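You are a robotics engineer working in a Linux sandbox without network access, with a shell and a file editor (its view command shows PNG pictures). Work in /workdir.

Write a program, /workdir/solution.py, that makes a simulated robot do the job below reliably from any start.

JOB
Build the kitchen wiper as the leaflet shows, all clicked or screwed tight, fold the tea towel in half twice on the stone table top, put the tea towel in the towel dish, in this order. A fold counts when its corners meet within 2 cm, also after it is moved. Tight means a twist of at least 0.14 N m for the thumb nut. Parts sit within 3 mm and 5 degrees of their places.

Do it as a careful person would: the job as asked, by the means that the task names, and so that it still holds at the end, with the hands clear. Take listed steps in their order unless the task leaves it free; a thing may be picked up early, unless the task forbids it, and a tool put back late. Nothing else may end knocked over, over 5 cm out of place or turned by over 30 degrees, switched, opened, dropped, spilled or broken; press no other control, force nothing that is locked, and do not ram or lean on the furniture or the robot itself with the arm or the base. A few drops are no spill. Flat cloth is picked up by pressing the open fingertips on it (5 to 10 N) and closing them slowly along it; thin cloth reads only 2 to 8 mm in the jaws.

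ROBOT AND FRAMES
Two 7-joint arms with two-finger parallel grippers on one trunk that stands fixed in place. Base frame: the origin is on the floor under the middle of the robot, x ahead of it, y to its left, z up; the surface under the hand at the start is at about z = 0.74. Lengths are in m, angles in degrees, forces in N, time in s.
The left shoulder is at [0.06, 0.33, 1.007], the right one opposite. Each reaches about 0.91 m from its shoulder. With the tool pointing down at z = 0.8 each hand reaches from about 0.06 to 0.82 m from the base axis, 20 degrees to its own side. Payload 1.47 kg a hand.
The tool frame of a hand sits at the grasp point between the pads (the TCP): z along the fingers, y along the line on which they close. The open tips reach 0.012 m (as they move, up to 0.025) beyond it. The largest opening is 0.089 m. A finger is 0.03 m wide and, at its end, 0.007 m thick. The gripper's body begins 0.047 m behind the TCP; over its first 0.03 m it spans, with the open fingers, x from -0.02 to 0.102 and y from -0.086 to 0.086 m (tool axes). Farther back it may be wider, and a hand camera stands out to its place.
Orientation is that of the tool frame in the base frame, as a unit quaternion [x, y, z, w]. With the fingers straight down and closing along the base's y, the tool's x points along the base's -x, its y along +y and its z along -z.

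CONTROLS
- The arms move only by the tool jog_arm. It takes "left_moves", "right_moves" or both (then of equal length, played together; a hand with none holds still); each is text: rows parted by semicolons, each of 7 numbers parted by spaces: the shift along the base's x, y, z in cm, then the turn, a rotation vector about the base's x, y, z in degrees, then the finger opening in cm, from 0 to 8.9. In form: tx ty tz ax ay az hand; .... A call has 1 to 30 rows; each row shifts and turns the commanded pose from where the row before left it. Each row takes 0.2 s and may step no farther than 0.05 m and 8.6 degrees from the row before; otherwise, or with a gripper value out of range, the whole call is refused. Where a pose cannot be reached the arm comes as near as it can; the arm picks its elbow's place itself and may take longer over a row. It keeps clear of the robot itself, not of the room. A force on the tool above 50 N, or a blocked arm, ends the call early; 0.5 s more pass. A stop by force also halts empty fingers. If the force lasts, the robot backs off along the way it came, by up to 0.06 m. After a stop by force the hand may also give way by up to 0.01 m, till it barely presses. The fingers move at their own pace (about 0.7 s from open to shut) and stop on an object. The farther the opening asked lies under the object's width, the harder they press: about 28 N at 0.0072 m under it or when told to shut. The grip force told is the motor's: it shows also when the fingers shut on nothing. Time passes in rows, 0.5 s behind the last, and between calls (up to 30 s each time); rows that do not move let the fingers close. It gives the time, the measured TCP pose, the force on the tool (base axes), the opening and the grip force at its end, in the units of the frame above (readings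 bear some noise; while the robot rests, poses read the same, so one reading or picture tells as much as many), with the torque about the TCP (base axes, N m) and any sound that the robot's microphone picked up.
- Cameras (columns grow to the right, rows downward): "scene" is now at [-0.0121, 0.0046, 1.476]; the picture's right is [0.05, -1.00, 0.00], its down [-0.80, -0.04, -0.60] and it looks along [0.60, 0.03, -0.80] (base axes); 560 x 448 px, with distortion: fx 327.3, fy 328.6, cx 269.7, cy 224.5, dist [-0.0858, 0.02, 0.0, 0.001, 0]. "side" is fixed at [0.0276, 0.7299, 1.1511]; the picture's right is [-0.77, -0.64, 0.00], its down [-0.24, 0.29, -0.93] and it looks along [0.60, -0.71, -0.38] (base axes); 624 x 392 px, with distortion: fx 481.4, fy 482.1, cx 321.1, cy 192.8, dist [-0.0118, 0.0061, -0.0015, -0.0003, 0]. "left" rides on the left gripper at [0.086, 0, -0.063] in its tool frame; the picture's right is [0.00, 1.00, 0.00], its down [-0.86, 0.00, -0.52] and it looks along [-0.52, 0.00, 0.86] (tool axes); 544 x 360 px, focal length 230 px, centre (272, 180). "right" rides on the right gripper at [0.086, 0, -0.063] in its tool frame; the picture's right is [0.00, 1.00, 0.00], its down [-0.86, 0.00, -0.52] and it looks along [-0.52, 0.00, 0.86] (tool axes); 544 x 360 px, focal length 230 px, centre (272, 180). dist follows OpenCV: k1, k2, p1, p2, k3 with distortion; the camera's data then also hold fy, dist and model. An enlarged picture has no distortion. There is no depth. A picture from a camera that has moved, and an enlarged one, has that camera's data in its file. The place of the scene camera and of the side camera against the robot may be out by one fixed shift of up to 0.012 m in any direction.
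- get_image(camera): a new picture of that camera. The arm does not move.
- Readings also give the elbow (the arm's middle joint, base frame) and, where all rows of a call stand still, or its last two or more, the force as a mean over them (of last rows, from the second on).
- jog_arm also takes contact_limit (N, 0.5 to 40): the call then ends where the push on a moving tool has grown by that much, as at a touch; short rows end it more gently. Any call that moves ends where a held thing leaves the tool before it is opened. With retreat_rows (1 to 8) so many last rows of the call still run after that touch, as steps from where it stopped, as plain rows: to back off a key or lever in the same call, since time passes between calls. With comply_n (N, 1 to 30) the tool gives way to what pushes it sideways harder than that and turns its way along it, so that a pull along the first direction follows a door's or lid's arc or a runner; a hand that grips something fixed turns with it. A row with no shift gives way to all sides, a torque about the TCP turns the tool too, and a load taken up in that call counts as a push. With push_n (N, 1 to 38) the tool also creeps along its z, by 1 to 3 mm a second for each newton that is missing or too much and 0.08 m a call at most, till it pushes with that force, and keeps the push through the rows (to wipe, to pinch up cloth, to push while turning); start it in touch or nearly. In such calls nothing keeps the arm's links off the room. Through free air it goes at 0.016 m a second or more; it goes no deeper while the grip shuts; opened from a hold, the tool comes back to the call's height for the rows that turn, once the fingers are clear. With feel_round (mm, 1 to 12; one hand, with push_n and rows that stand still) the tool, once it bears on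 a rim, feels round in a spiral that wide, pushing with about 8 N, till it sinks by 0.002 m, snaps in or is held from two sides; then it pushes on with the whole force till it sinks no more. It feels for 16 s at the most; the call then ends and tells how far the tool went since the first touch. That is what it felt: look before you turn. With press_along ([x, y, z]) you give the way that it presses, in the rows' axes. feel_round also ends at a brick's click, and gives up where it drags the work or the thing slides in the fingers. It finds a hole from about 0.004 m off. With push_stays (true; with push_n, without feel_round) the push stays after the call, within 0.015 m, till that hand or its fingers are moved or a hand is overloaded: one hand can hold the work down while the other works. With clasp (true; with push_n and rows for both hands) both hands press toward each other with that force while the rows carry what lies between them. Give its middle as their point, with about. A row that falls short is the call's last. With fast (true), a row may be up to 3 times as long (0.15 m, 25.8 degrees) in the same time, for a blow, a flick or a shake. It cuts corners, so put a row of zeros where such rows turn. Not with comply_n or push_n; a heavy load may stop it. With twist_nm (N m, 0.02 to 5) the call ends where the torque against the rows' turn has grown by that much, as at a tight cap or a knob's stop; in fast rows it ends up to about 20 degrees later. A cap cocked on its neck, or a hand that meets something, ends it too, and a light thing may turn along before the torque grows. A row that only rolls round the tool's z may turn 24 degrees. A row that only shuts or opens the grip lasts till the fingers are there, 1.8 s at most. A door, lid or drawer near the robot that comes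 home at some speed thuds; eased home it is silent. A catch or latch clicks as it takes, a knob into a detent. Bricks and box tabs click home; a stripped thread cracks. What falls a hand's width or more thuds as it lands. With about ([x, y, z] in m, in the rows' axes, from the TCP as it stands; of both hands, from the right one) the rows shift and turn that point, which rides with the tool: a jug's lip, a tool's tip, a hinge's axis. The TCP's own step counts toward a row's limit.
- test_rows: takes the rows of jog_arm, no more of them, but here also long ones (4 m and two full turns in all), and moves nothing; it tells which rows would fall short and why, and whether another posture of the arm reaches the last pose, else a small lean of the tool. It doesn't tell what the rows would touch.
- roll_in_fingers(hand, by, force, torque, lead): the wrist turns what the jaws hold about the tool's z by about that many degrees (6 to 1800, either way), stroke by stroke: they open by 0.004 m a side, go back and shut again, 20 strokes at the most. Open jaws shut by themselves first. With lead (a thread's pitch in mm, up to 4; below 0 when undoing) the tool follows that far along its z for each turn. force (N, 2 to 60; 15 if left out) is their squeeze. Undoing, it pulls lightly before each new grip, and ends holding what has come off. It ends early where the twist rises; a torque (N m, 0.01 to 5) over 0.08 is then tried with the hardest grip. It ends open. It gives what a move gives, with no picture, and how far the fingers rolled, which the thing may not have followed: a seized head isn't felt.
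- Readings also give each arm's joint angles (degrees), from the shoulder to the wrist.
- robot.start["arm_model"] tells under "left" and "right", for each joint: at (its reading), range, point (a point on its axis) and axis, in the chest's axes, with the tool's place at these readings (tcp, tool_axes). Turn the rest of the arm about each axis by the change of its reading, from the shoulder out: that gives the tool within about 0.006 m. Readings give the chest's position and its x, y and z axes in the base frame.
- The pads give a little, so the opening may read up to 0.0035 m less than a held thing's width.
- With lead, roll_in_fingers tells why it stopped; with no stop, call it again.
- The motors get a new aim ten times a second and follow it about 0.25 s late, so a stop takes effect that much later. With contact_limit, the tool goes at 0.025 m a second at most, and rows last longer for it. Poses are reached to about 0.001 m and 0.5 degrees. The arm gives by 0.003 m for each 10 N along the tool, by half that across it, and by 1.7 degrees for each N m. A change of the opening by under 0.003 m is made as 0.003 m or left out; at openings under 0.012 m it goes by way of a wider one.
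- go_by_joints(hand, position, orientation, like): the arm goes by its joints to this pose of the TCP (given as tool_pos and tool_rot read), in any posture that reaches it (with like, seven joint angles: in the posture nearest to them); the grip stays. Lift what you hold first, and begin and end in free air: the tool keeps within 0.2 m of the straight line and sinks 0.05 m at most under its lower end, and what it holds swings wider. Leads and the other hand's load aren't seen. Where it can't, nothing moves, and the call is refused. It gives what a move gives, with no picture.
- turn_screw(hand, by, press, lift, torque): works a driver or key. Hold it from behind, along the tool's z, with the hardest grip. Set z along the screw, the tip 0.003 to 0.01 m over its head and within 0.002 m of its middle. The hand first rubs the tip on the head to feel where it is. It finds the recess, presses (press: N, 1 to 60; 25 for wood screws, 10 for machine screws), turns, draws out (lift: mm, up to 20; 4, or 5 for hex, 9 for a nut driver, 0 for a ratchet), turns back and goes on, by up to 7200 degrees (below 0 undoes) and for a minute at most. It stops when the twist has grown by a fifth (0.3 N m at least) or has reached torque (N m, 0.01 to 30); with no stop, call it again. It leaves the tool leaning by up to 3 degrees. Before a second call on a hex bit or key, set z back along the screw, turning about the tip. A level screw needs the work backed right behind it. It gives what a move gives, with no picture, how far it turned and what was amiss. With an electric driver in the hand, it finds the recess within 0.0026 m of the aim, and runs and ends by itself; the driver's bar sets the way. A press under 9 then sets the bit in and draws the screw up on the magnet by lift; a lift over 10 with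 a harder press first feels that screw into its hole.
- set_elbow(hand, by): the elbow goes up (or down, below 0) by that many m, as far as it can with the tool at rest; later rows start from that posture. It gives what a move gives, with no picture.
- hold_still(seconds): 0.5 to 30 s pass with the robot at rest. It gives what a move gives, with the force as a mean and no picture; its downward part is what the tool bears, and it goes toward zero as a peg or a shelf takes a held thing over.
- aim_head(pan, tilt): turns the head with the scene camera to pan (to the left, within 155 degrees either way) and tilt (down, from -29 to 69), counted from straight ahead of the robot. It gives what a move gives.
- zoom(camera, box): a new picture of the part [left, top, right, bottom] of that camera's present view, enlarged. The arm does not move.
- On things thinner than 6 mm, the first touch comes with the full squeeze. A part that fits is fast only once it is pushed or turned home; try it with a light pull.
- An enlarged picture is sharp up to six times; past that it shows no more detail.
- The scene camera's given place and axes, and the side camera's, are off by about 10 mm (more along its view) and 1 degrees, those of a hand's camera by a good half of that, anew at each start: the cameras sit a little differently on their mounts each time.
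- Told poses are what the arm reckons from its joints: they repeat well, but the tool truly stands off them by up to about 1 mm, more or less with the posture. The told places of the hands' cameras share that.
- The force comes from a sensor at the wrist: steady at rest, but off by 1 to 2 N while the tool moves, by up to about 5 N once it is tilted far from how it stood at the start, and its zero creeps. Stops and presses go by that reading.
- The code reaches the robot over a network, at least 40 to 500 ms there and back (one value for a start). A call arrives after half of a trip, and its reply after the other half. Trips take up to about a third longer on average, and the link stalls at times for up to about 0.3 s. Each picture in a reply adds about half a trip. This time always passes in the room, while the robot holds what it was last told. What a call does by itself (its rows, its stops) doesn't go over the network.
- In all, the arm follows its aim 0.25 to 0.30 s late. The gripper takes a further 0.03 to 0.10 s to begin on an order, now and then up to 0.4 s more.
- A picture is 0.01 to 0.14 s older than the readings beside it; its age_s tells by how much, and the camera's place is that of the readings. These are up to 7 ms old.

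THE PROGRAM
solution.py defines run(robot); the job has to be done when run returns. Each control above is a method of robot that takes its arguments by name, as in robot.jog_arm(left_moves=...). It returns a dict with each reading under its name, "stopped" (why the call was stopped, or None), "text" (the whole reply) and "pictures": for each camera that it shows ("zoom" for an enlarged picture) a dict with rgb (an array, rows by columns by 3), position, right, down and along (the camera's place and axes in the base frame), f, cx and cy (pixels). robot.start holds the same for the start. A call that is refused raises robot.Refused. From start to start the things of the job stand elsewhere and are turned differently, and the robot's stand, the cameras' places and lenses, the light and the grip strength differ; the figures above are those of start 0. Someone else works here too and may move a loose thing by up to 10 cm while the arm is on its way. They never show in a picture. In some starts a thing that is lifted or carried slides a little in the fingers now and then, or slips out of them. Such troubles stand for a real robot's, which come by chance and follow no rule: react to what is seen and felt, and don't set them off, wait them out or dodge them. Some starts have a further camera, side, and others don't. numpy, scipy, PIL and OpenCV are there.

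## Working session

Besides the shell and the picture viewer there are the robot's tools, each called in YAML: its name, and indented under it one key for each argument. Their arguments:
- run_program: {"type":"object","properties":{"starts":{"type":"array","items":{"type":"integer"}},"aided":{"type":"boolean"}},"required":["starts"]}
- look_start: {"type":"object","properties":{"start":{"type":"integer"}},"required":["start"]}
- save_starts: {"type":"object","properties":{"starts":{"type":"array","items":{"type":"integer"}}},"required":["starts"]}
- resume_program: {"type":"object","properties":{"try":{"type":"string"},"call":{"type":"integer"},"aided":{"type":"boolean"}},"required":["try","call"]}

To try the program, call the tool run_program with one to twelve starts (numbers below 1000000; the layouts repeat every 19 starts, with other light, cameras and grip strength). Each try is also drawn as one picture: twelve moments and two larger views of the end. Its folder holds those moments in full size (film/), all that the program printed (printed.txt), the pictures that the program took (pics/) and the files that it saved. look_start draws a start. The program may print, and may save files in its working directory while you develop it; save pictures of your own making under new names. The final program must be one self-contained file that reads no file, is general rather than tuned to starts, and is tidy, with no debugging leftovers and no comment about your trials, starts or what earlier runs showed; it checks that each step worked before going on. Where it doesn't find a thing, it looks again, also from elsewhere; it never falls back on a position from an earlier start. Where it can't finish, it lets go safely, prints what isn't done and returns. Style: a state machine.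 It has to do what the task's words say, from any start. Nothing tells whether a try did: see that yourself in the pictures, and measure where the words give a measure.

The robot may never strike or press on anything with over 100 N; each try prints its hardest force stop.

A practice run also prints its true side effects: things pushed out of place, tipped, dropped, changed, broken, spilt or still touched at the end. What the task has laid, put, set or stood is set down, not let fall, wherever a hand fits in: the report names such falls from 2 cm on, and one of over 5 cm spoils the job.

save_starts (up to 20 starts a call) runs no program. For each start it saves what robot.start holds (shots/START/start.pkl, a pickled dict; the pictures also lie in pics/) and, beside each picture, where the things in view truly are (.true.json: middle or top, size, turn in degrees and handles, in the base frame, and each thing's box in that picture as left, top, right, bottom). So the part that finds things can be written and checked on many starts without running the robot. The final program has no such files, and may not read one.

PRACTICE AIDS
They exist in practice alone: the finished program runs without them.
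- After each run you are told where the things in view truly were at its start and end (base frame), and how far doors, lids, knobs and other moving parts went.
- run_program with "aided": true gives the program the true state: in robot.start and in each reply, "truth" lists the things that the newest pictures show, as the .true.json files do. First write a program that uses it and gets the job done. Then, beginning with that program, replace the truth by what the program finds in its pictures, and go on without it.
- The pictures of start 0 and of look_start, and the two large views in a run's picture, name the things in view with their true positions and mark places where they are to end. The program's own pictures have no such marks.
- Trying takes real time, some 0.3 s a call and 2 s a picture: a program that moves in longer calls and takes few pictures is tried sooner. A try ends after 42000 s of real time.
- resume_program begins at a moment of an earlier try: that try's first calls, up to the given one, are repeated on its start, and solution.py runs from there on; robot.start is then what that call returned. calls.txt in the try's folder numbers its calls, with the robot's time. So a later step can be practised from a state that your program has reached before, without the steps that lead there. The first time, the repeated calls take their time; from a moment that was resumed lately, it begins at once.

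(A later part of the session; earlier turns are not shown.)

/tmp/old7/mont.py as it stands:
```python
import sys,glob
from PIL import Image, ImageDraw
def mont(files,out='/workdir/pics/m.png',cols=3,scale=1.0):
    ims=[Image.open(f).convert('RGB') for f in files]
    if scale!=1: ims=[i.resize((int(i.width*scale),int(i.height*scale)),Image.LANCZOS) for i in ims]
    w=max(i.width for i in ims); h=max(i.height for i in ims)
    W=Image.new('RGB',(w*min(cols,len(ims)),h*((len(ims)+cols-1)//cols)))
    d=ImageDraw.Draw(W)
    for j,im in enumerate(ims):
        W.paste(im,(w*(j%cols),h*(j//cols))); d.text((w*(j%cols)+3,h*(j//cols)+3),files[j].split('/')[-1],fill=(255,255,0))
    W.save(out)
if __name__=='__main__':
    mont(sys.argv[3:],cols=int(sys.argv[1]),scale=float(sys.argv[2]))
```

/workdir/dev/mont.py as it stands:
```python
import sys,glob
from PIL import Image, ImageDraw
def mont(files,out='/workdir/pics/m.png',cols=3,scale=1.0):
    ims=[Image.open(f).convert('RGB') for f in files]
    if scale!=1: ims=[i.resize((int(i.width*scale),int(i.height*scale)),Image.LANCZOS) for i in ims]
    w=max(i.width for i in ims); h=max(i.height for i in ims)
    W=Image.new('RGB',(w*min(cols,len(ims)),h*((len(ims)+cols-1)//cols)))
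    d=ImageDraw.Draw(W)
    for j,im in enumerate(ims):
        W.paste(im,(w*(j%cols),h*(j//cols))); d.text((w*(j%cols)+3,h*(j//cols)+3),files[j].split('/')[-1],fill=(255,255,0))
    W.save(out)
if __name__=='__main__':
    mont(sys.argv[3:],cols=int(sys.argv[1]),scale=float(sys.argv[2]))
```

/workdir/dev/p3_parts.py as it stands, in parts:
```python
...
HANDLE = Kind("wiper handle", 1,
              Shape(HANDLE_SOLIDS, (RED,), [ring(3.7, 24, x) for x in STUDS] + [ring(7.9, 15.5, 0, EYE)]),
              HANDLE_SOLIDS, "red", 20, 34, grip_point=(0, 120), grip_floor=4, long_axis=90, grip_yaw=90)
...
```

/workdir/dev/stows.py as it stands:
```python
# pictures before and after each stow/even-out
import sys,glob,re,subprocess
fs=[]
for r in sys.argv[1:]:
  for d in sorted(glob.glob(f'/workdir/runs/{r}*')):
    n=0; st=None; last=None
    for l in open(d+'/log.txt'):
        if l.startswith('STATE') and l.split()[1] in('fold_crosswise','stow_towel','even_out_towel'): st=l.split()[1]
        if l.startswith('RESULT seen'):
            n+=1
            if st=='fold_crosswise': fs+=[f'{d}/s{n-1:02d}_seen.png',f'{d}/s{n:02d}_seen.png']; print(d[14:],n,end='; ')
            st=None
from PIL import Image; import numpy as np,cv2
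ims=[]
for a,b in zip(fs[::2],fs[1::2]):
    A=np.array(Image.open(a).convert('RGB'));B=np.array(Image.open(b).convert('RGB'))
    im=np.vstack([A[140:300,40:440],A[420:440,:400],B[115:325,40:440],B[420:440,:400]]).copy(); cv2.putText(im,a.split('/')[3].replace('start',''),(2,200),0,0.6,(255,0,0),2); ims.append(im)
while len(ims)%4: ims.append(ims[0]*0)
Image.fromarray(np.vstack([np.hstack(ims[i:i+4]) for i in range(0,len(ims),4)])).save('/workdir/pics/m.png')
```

View /workdir/pics/m.png

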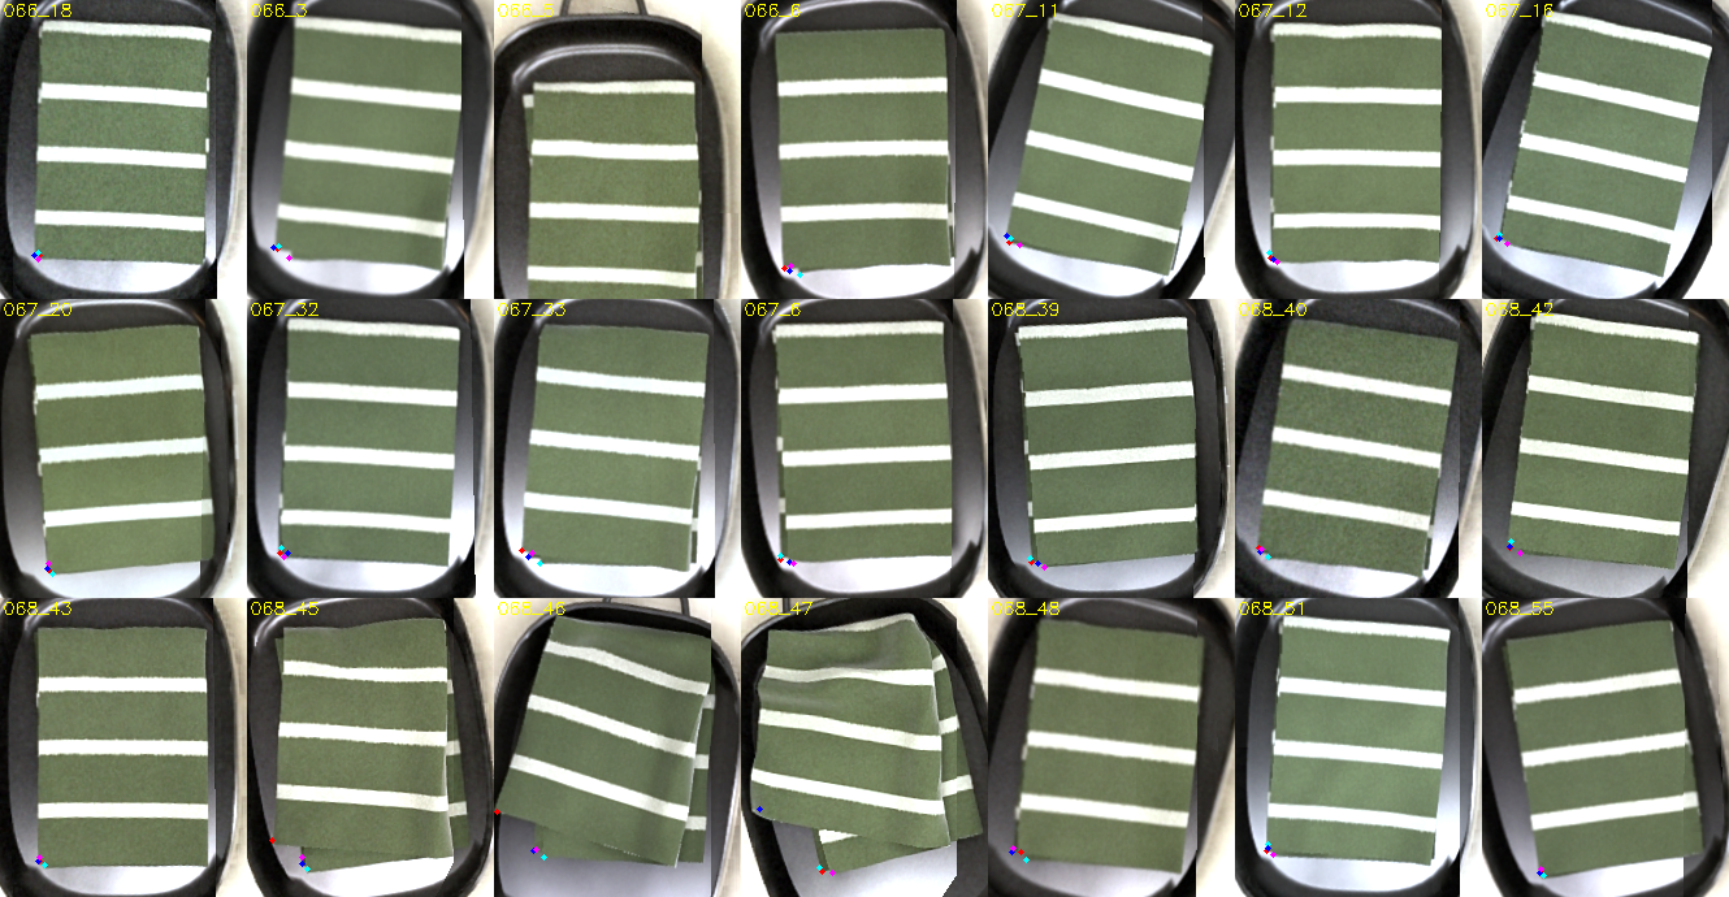

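```bash
cd /workdir/dev
awk '/STATE (find_dish|look_at_towel)/{f=1} f' ../runs/068_start56/log.txt | grep -e '^  slack' -e '^  tow' -e '^  tug' -e '^  lay' -e '^  span' -e tautened -e SETBACK -e RESULT | sed 's/RESULT seen.*open/seen/; s/merits.*true//' | uniq | cut -c1-120; python3 mont.py 5 0.8 ../runs/068_start56/s*_seen.png
```

```text
seen 0.41/0.41  [74, 91, 228, 188, 254, 185] top 49
  lay [ 0.637 -0.     0.747] 0 -51 tried 0
  span 0.2314 0.2279
seen 0.72/0.70  [98, 176, 354, 248, 362, 286] top 33
  tow [ 0.5468 -0.0505  0.741 ] [0.418  0.1154 0.741 ] -51.80829671631162 0.052 0.227
seen 0.77/0.77  [119, 187, 323, 240, 357, 273] top 33
  tug [0.3557 0.0645 0.741 ] [0.2965 0.0107 0.741 ]
  lay [ 0.592 -0.     0.747] -360 -126 tried 3
  span 0.319 0.2879
seen 0.99/0.98  [237, 253, 333, 355, 434, 410] top 8
  slack [8.7, -0.0, 4.9, 4.4, 7.1, 6.5] [0.0, 0.84, 0.91, 0.94]
  lay [ 0.637 -0.     0.747] 0 -90 tried 0
SETBACK the left hand lost the towel
seen 0.28/0.29  [53, 158, 228, 107, 218, 85] top 53
  lay [0.637 0.03  0.747] 15 -59 tried 34
  span 0.1854 0.2255
seen 0.85/0.83  [249, 209, 350, 250, 419, 315] top 32
  slack [30.2, 89.7, 89.3, 7.2, 10.0, 88.8] [0.92, 0.1, 0.0, 0.9]
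  tow [0.4379 0.1061 0.741 ] [ 0.3071 -0.1414  0.741 ] 58.53089600636541 0.062 0.03
seen 0.92/0.94  [242, 205, 339, 291, 420, 344] top 14
  slack [19.0, 3.8, 13.6, 50.4, 22.7, 36.3] [0.92, 0.82, 0.0, 0.18]
  tow [0.5634 0.0306 0.741 ] [0.6188 0.1138 0.741 ] 6.216782122340222 0.035 0.001
seen 0.95/0.96  [247, 207, 350, 294, 433, 344] top 14
  slack [8.4, 7.8, 21.1, 2.4, 23.6, 6.7] [0.87, 0.81, 0.0, 0.94]
  lay [ 0.577 -0.     0.747] 0 32 tried 0
  span 0.3198 0.3142
seen 1.00/1.00  [238, 249, 340, 348, 436, 406] top 8
  slack [3.2, 1.6, 14.0, -1.0, 10.7, 3.8] [0.0, 0.8, 0.69, 0.98]
  lay [ 0.637 -0.     0.747] -360 -93 tried 0
  span 0.2293 0.2245
seen 0.93/0.91  [252, 251, 286, 354, 386, 425] top 20
  slack [11.9, 6.0, 1.8, 35.5, 28.6, 13.9] [0.65, 0.32, 0.98, 0.88]
  tautened (3, 0)
seen 0.93/0.92  [254, 250, 286, 354, 379, 430] top 21
  slack [11.4, 6.7, 0.2, 37.6, 35.1, 8.7] [0.83, 0.34, 0.97, 0.91]
  lay [ 0.592 -0.     0.747] 0 91 tried 1
  span 0.2873 0.2835
seen 0.96/0.96  [240, 229, 278, 356, 371, 412] top 17
  slack [37.7, 8.8, 6.9, -3.9, 7.5, 32.6] [0.0, 0.28, 0.76, 0.96]
  tow [ 0.4325 -0.0846  0.741 ] [ 0.579  -0.2351  0.741 ] 45.744601766133705 0.052 0.294
seen 0.99/1.00  [236, 250, 334, 354, 432, 409] top 10
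  slack [7.6, 5.1, 5.7, 2.2, 8.9, 6.2] [0.0, 0.69, 0.9, 0.97]
  tow [ 0.462  -0.0042  0.741 ] [ 0.3429 -0.1771  0.741 ] 45.08018372946356 0.052 0.123
seen 0.99/1.00  [237, 250, 338, 353, 434, 412] top 9
  slack [21.7, -2.2, 4.1, 7.0, 4.8, 14.0] [0.96, 0.23, 0.87, 0.92]
  tautened (0, 1)
seen 1.00/1.00  [240, 249, 339, 356, 435, 415] top 7
  slack [16.3, -0.3, 6.5, 4.0, 3.1, 13.1] [0.92, 0.23, 0.89, 0.93]
```

View /workdir/pics/m.png

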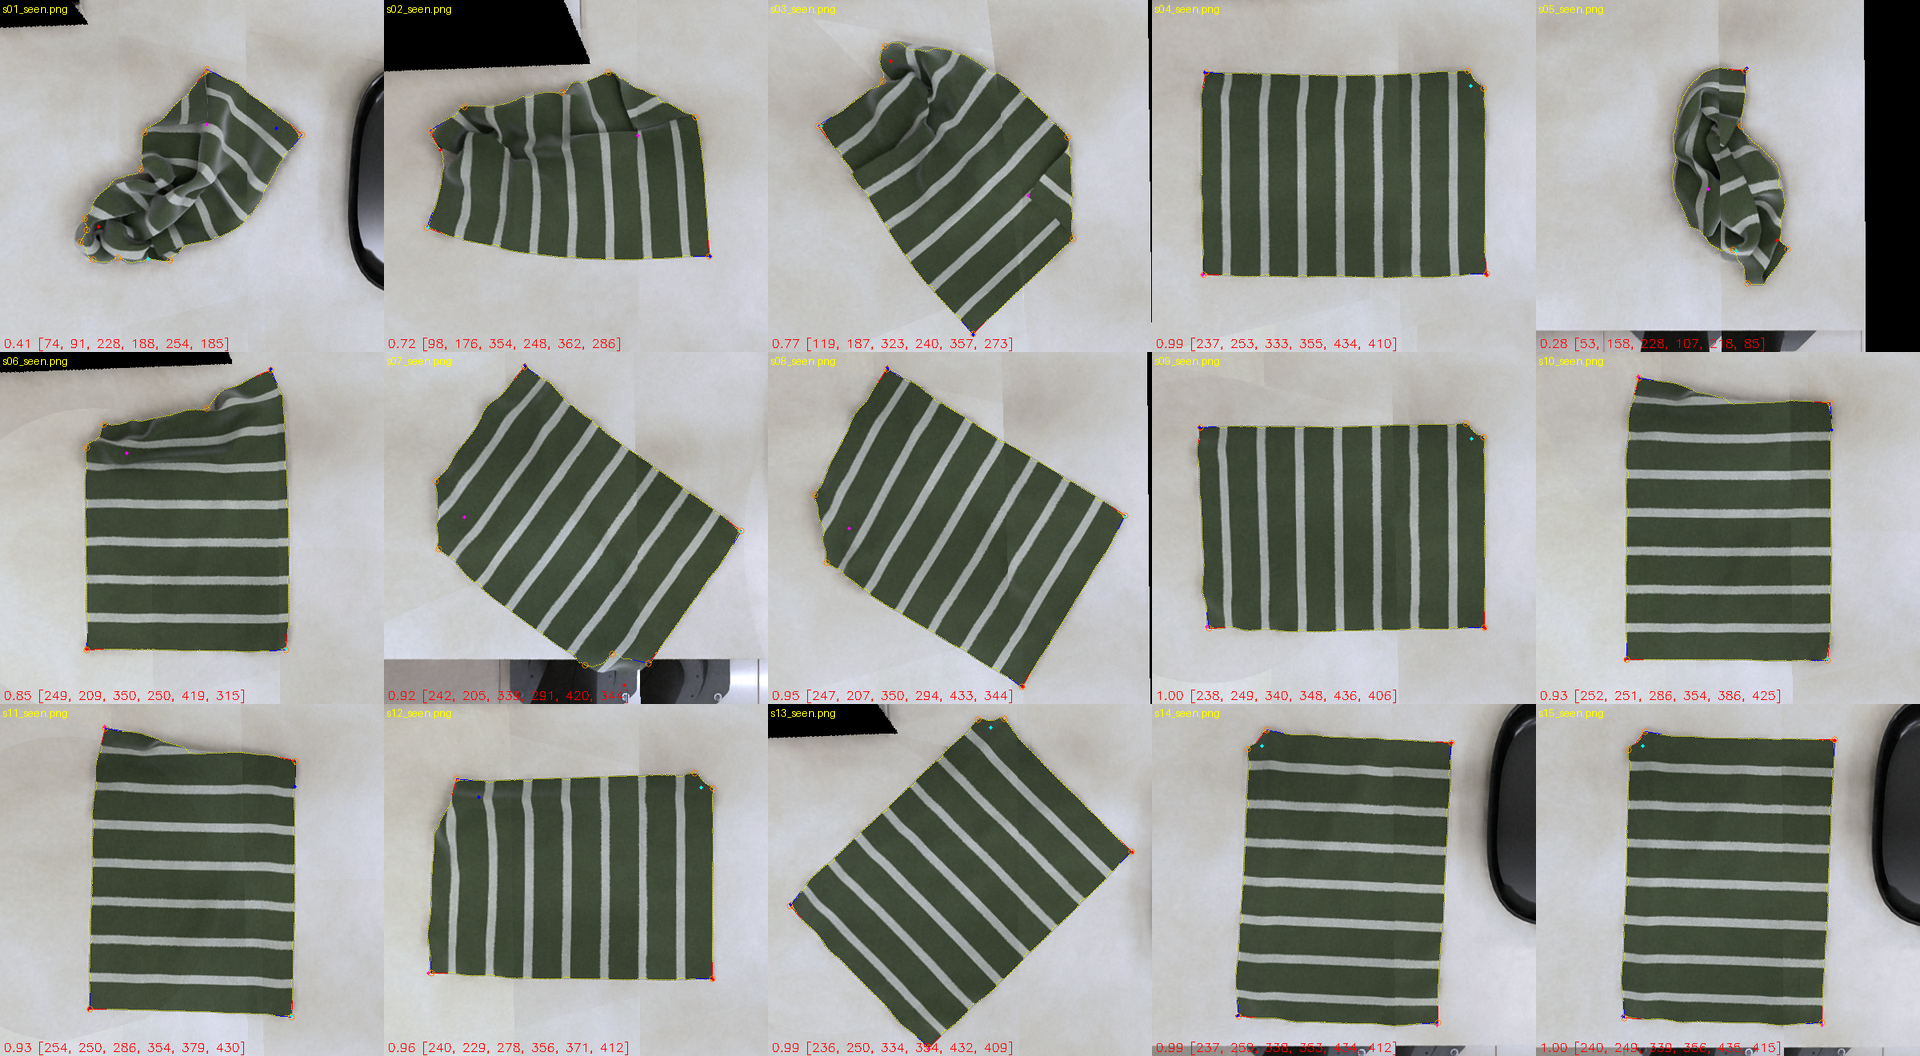

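```bash
cd /workdir/dev; wc -l p*.py; cat p70_cloth.py
```

```text
   101 p0_head.py
   259 p1_motion.py
   248 p2_vision.py
   415 p3_parts.py
   214 p4_bench.py
   251 p5_hands.py
   341 p6_wiper.py
   190 p70_cloth.py
   489 p71_towel.py
   401 p72_fold.py
    79 p8_survey.py
   219 p9_job.py
  3207 total


# ---------------------------------------------------------------- seeing the tea towel

TOWEL_WIDTH, TOWEL_LENGTH = 0.253, 0.358
CLOTH_Z = TABLE_Z + MM


def left_of(direction):
    return np.cross(UP, direction)


def fitted_line(points):
    """A point and the direction of the line along most of the points, and how far they stray from it."""
    x, y, *middle = cv2.fitLine((points[:, :2] / MM).astype(np.float32), cv2.DIST_HUBER, 0.7, 0.01, 0.01)[:, 0]
    point, direction = at_height(np.array(middle) * MM, CLOTH_Z), np.array([x, y, 0.0])
    direction *= np.sign(direction @ (points[-1] - points[0]))
    return point, direction, np.sqrt(np.mean(((points - point) @ left_of(direction)) ** 2))


def crossing(point, direction, other_point, other_direction):
    normal = left_of(other_direction)
    return point + direction * ((other_point - point) @ normal) / (direction @ normal)


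@dataclass(eq=False)
class Corner:
    """A bend in the towel's outline, and the directions in which the outline goes on and back from it.

    `index` is its place on the outline. `merit` tells how much it looks like one of the cloth's own
    corners, and `way` is 1 if the short edge of such a corner follows it on the outline, else -1.
    """

    pos: np.ndarray
    onward: np.ndarray
    backward: np.ndarray
    index: int
    way: int
    merit: float = 0.0

    def inside(self, inset):
        return self.pos + inset * (self.onward + self.backward)


@dataclass(eq=False)
class Edge:
    """A stretch of the outline that is taken for an edge of the cloth or a part of one."""

    ends: tuple
    is_short: bool
    seen_length: float

    @property
    def length(self):
        return TOWEL_WIDTH if self.is_short else TOWEL_LENGTH

    @property
    def is_whole(self):
        first, second = self.ends
        return first.merit > 0 and second.merit > 0 and first.way != second.way

    @property
    def depth(self):
        """How far the towel hangs down from this stretch."""
        return math.hypot(TOWEL_WIDTH + TOWEL_LENGTH - self.length, max(0.0, self.length - self.seen_length))

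    @property
    def merit(self):
        """It is best to hang the towel from a whole long edge, and easiest from its far side.

        Of the stretches at one real corner the short one is better: it brings out the whole long edge.
        """
        first, second = self.ends
        share, skew = self.seen_length / self.length, wrap(bearing(second.pos - first.pos) - 90)
        if self.is_whole:
            worth = (0.4 + math.sqrt(first.merit) + math.sqrt(second.merit)) * (1.0 if self.is_short else 1.3)
        else:
            straightness = distance(first.pos, second.pos) / self.seen_length
            worth = (0.4 + math.sqrt(max(first.merit, second.merit))) * (1.2 if self.is_short else 1.0) * straightness ** 2
        return worth * min(share, 1 / share) * (1 - (skew / 330) ** 2)


class Cloth:
    """The towel as seen from above: its outline, a point each mm and anticlockwise, and its free corners."""

    def __init__(self, plan, mask):
        self.plan, self.mask = plan, mask
        self.points = plan.points(mask)
        self.middle, self.area = self.points.mean(axis=0), len(self.points) * plan.step ** 2
        contour = cv2.findContours(mask.astype(np.uint8), cv2.RETR_EXTERNAL, cv2.CHAIN_APPROX_NONE)[0][0][:, 0]
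        outline = ndimage.gaussian_filter1d(np.array([plan.point(*pixel) for pixel in contour]), 1.2, 0, mode="wrap")
        if np.cross(outline, np.roll(outline, -1, axis=0))[:, 2].sum() < 0:
            outline = outline[::-1]
        marks = np.cumsum(np.linalg.norm(outline - np.roll(outline, 1, axis=0), axis=1))
        self.outline = np.stack([np.interp(np.arange(0, marks[-1], MM), marks, axis, period=marks[-1])
                                 for axis in outline.T], axis=1)
        self.green = plan.mask("green") & mask
        self.stripes = ndimage.binary_erosion(mask, iterations=2) & ~self.green
        self.bends = self.find_bends()
        self.corners = [bend for bend in self.bends if bend.merit]
        if self.lies_open > 0.85:
            for corner in self.corners:
                corner.merit /= 1 + (np.linalg.norm(self.box(0.0) - corner.pos, axis=1).min() / 0.03) ** 2
        self.edges = self.find_edges()

    @property
    def lies_open(self):
        return self.area / (TOWEL_WIDTH * TOWEL_LENGTH)

    @property
    def is_all_seen(self):
        return self.plan.seen[ndimage.binary_dilation(self.mask, iterations=3)].all()

    def along(self, index, first, last):
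        """The outline from so many mm after a place on it to so many; below 0 is before it."""
        steps = np.arange(first, last, 1 if last > first else -1)
        return self.outline[(index + steps) % len(self.outline)]

    def length_between(self, first, last):
        count = (last - first) % len(self.outline)
        way = self.outline[np.linspace(first, first + count, count // 20 + 2).astype(int) % len(self.outline)]
        return np.linalg.norm(np.diff(way, axis=0), axis=1).sum()

    def nearest(self, point):
        """The place on the outline that is nearest to a point."""
        return np.argmin(np.linalg.norm(self.outline - point, axis=1))

    def find_bends(self):
        before, after = (np.roll(self.outline, shift, axis=0) - self.outline for shift in (18, -18))
        angles = np.degrees(np.arctan2(np.cross(after, before)[:, 2], (after * before).sum(axis=1))) % 360
        outer = (angles < 140) & (angles == ndimage.minimum_filter1d(angles, 41, mode="wrap"))
        inner = (angles > 215) & (angles == ndimage.maximum_filter1d(angles, 41, mode="wrap"))
        bends = [max((self.corner_at(index, way) for way in (1, -1)), key=lambda corner: corner.merit)
                 for index in np.flatnonzero(outer | inner)]
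        return [bend if bend.merit > 0.3 and angles[bend.index] < 128 else replace(bend, pos=self.outline[bend.index], merit=0.0)
                for bend in bends]

    def corner_at(self, index, way):
        """A real corner is square, sharp and green, and has a stripe a little way from its short edge."""
        short_point, short, short_stray = fitted_line(self.along(index, 6 * way, 42 * way))
        long_point, long, long_stray = fitted_line(self.along(index, -6 * way, -42 * way))
        skew = abs(short @ long)
        pos = crossing(short_point, short, long_point, long) if skew < 0.8 else self.outline[index]
        grid = pos + np.arange(6, 40)[:, None, None] * MM * short + np.arange(4, 52)[:, None] * MM * long
        green = self.plan.sample(self.green, grid[:, :18]).mean()
        stripe = self.plan.sample(self.stripes, grid[:, 22:]).mean(axis=0).max()
        blunt = max(0.0, distance(pos, self.outline[self.nearest(pos)]) - 0.004)
        flaws = (skew / 0.65) ** 2 + (short_stray ** 2 + long_stray ** 2 + blunt ** 2) / 0.003 ** 2
        return Corner(pos, *(short, long)[::way], index, way, green ** 2 * stripe * math.exp(-flaws))

    def find_edges(self):
        """The stretches of the outline that are about as long as an edge and pass no real corner."""
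        marks = [replace(self.corner_at(index, 1), pos=self.outline[index], merit=0.0) for index in range(0, len(self.outline) - 20, 40)
                 if all(distance(self.outline[index], bend.pos) > 0.03 for bend in self.bends)]
        ends, edges = sorted(self.bends + marks, key=lambda end: end.index), []
        for start, first in enumerate(ends):
            for second in ends[start + 1:] + ends[:start]:
                is_short = first.way == 1 if first.merit > second.merit else second.way == -1 or not second.merit
                edge = Edge((first, second), is_short, self.length_between(first.index, second.index) + 0.004)
                if 0.45 < edge.seen_length / edge.length < 1.08 and (edge.is_whole or distance(first.pos, second.pos) > 0.16):
                    edges.append(edge)
                if second.merit or edge.seen_length > 1.08 * TOWEL_LENGTH:
                    break
        return edges

    def rectangle(self):
        """The four corners of the spread towel; one that is turned in has no merit."""
        box, corners = self.box(0.0), []
        for back, pos, on in zip(np.roll(box, 1, axis=0), box, np.roll(box, -1, axis=0)):
            index, way = self.nearest(pos), 1 if distance(on, pos) < distance(back, pos) else -1
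            is_filled = (self.outline[index] - pos) @ unit(self.middle - pos) < 0.006
            guess = Corner(pos, unit(on - pos), unit(back - pos), index, way, 0.1 * is_filled)
            found = [corner for corner in self.corners if corner.way == way and distance(corner.pos, pos) < 0.12]
            corners.append(max([guess, *found], key=lambda corner: corner.merit))
        return corners

    def border(self, point, direction):
        """Where the way from a point on the towel leaves it."""
        way = point + np.arange(0, 0.4, MM / 2)[:, None] * direction
        return way[np.argmin(self.plan.sample(self.mask, way))]

    def box(self, side):
        """The corners of the four straight lines round a folded towel, anticlockwise from the ends of one side."""
        middle, _, angle = cv2.minAreaRect((self.outline[:, :2] / MM).astype(np.float32))
        lines = []
        for turn in (-90, 0, 90, 180):
            outwards = heading(side + wrap(angle - side, 90) + turn)
            out, along = ((self.outline - at_height(middle, 0) * MM) @ axis for axis in (outwards, left_of(outwards)))
            lines.append(fitted_line(self.outline[(out > 0) & (abs(along) < 0.75 * abs(along).max())])[:2])
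        return np.array([crossing(*line, *next_line) for line, next_line in zip(lines, lines[1:] + lines[:1])])
```

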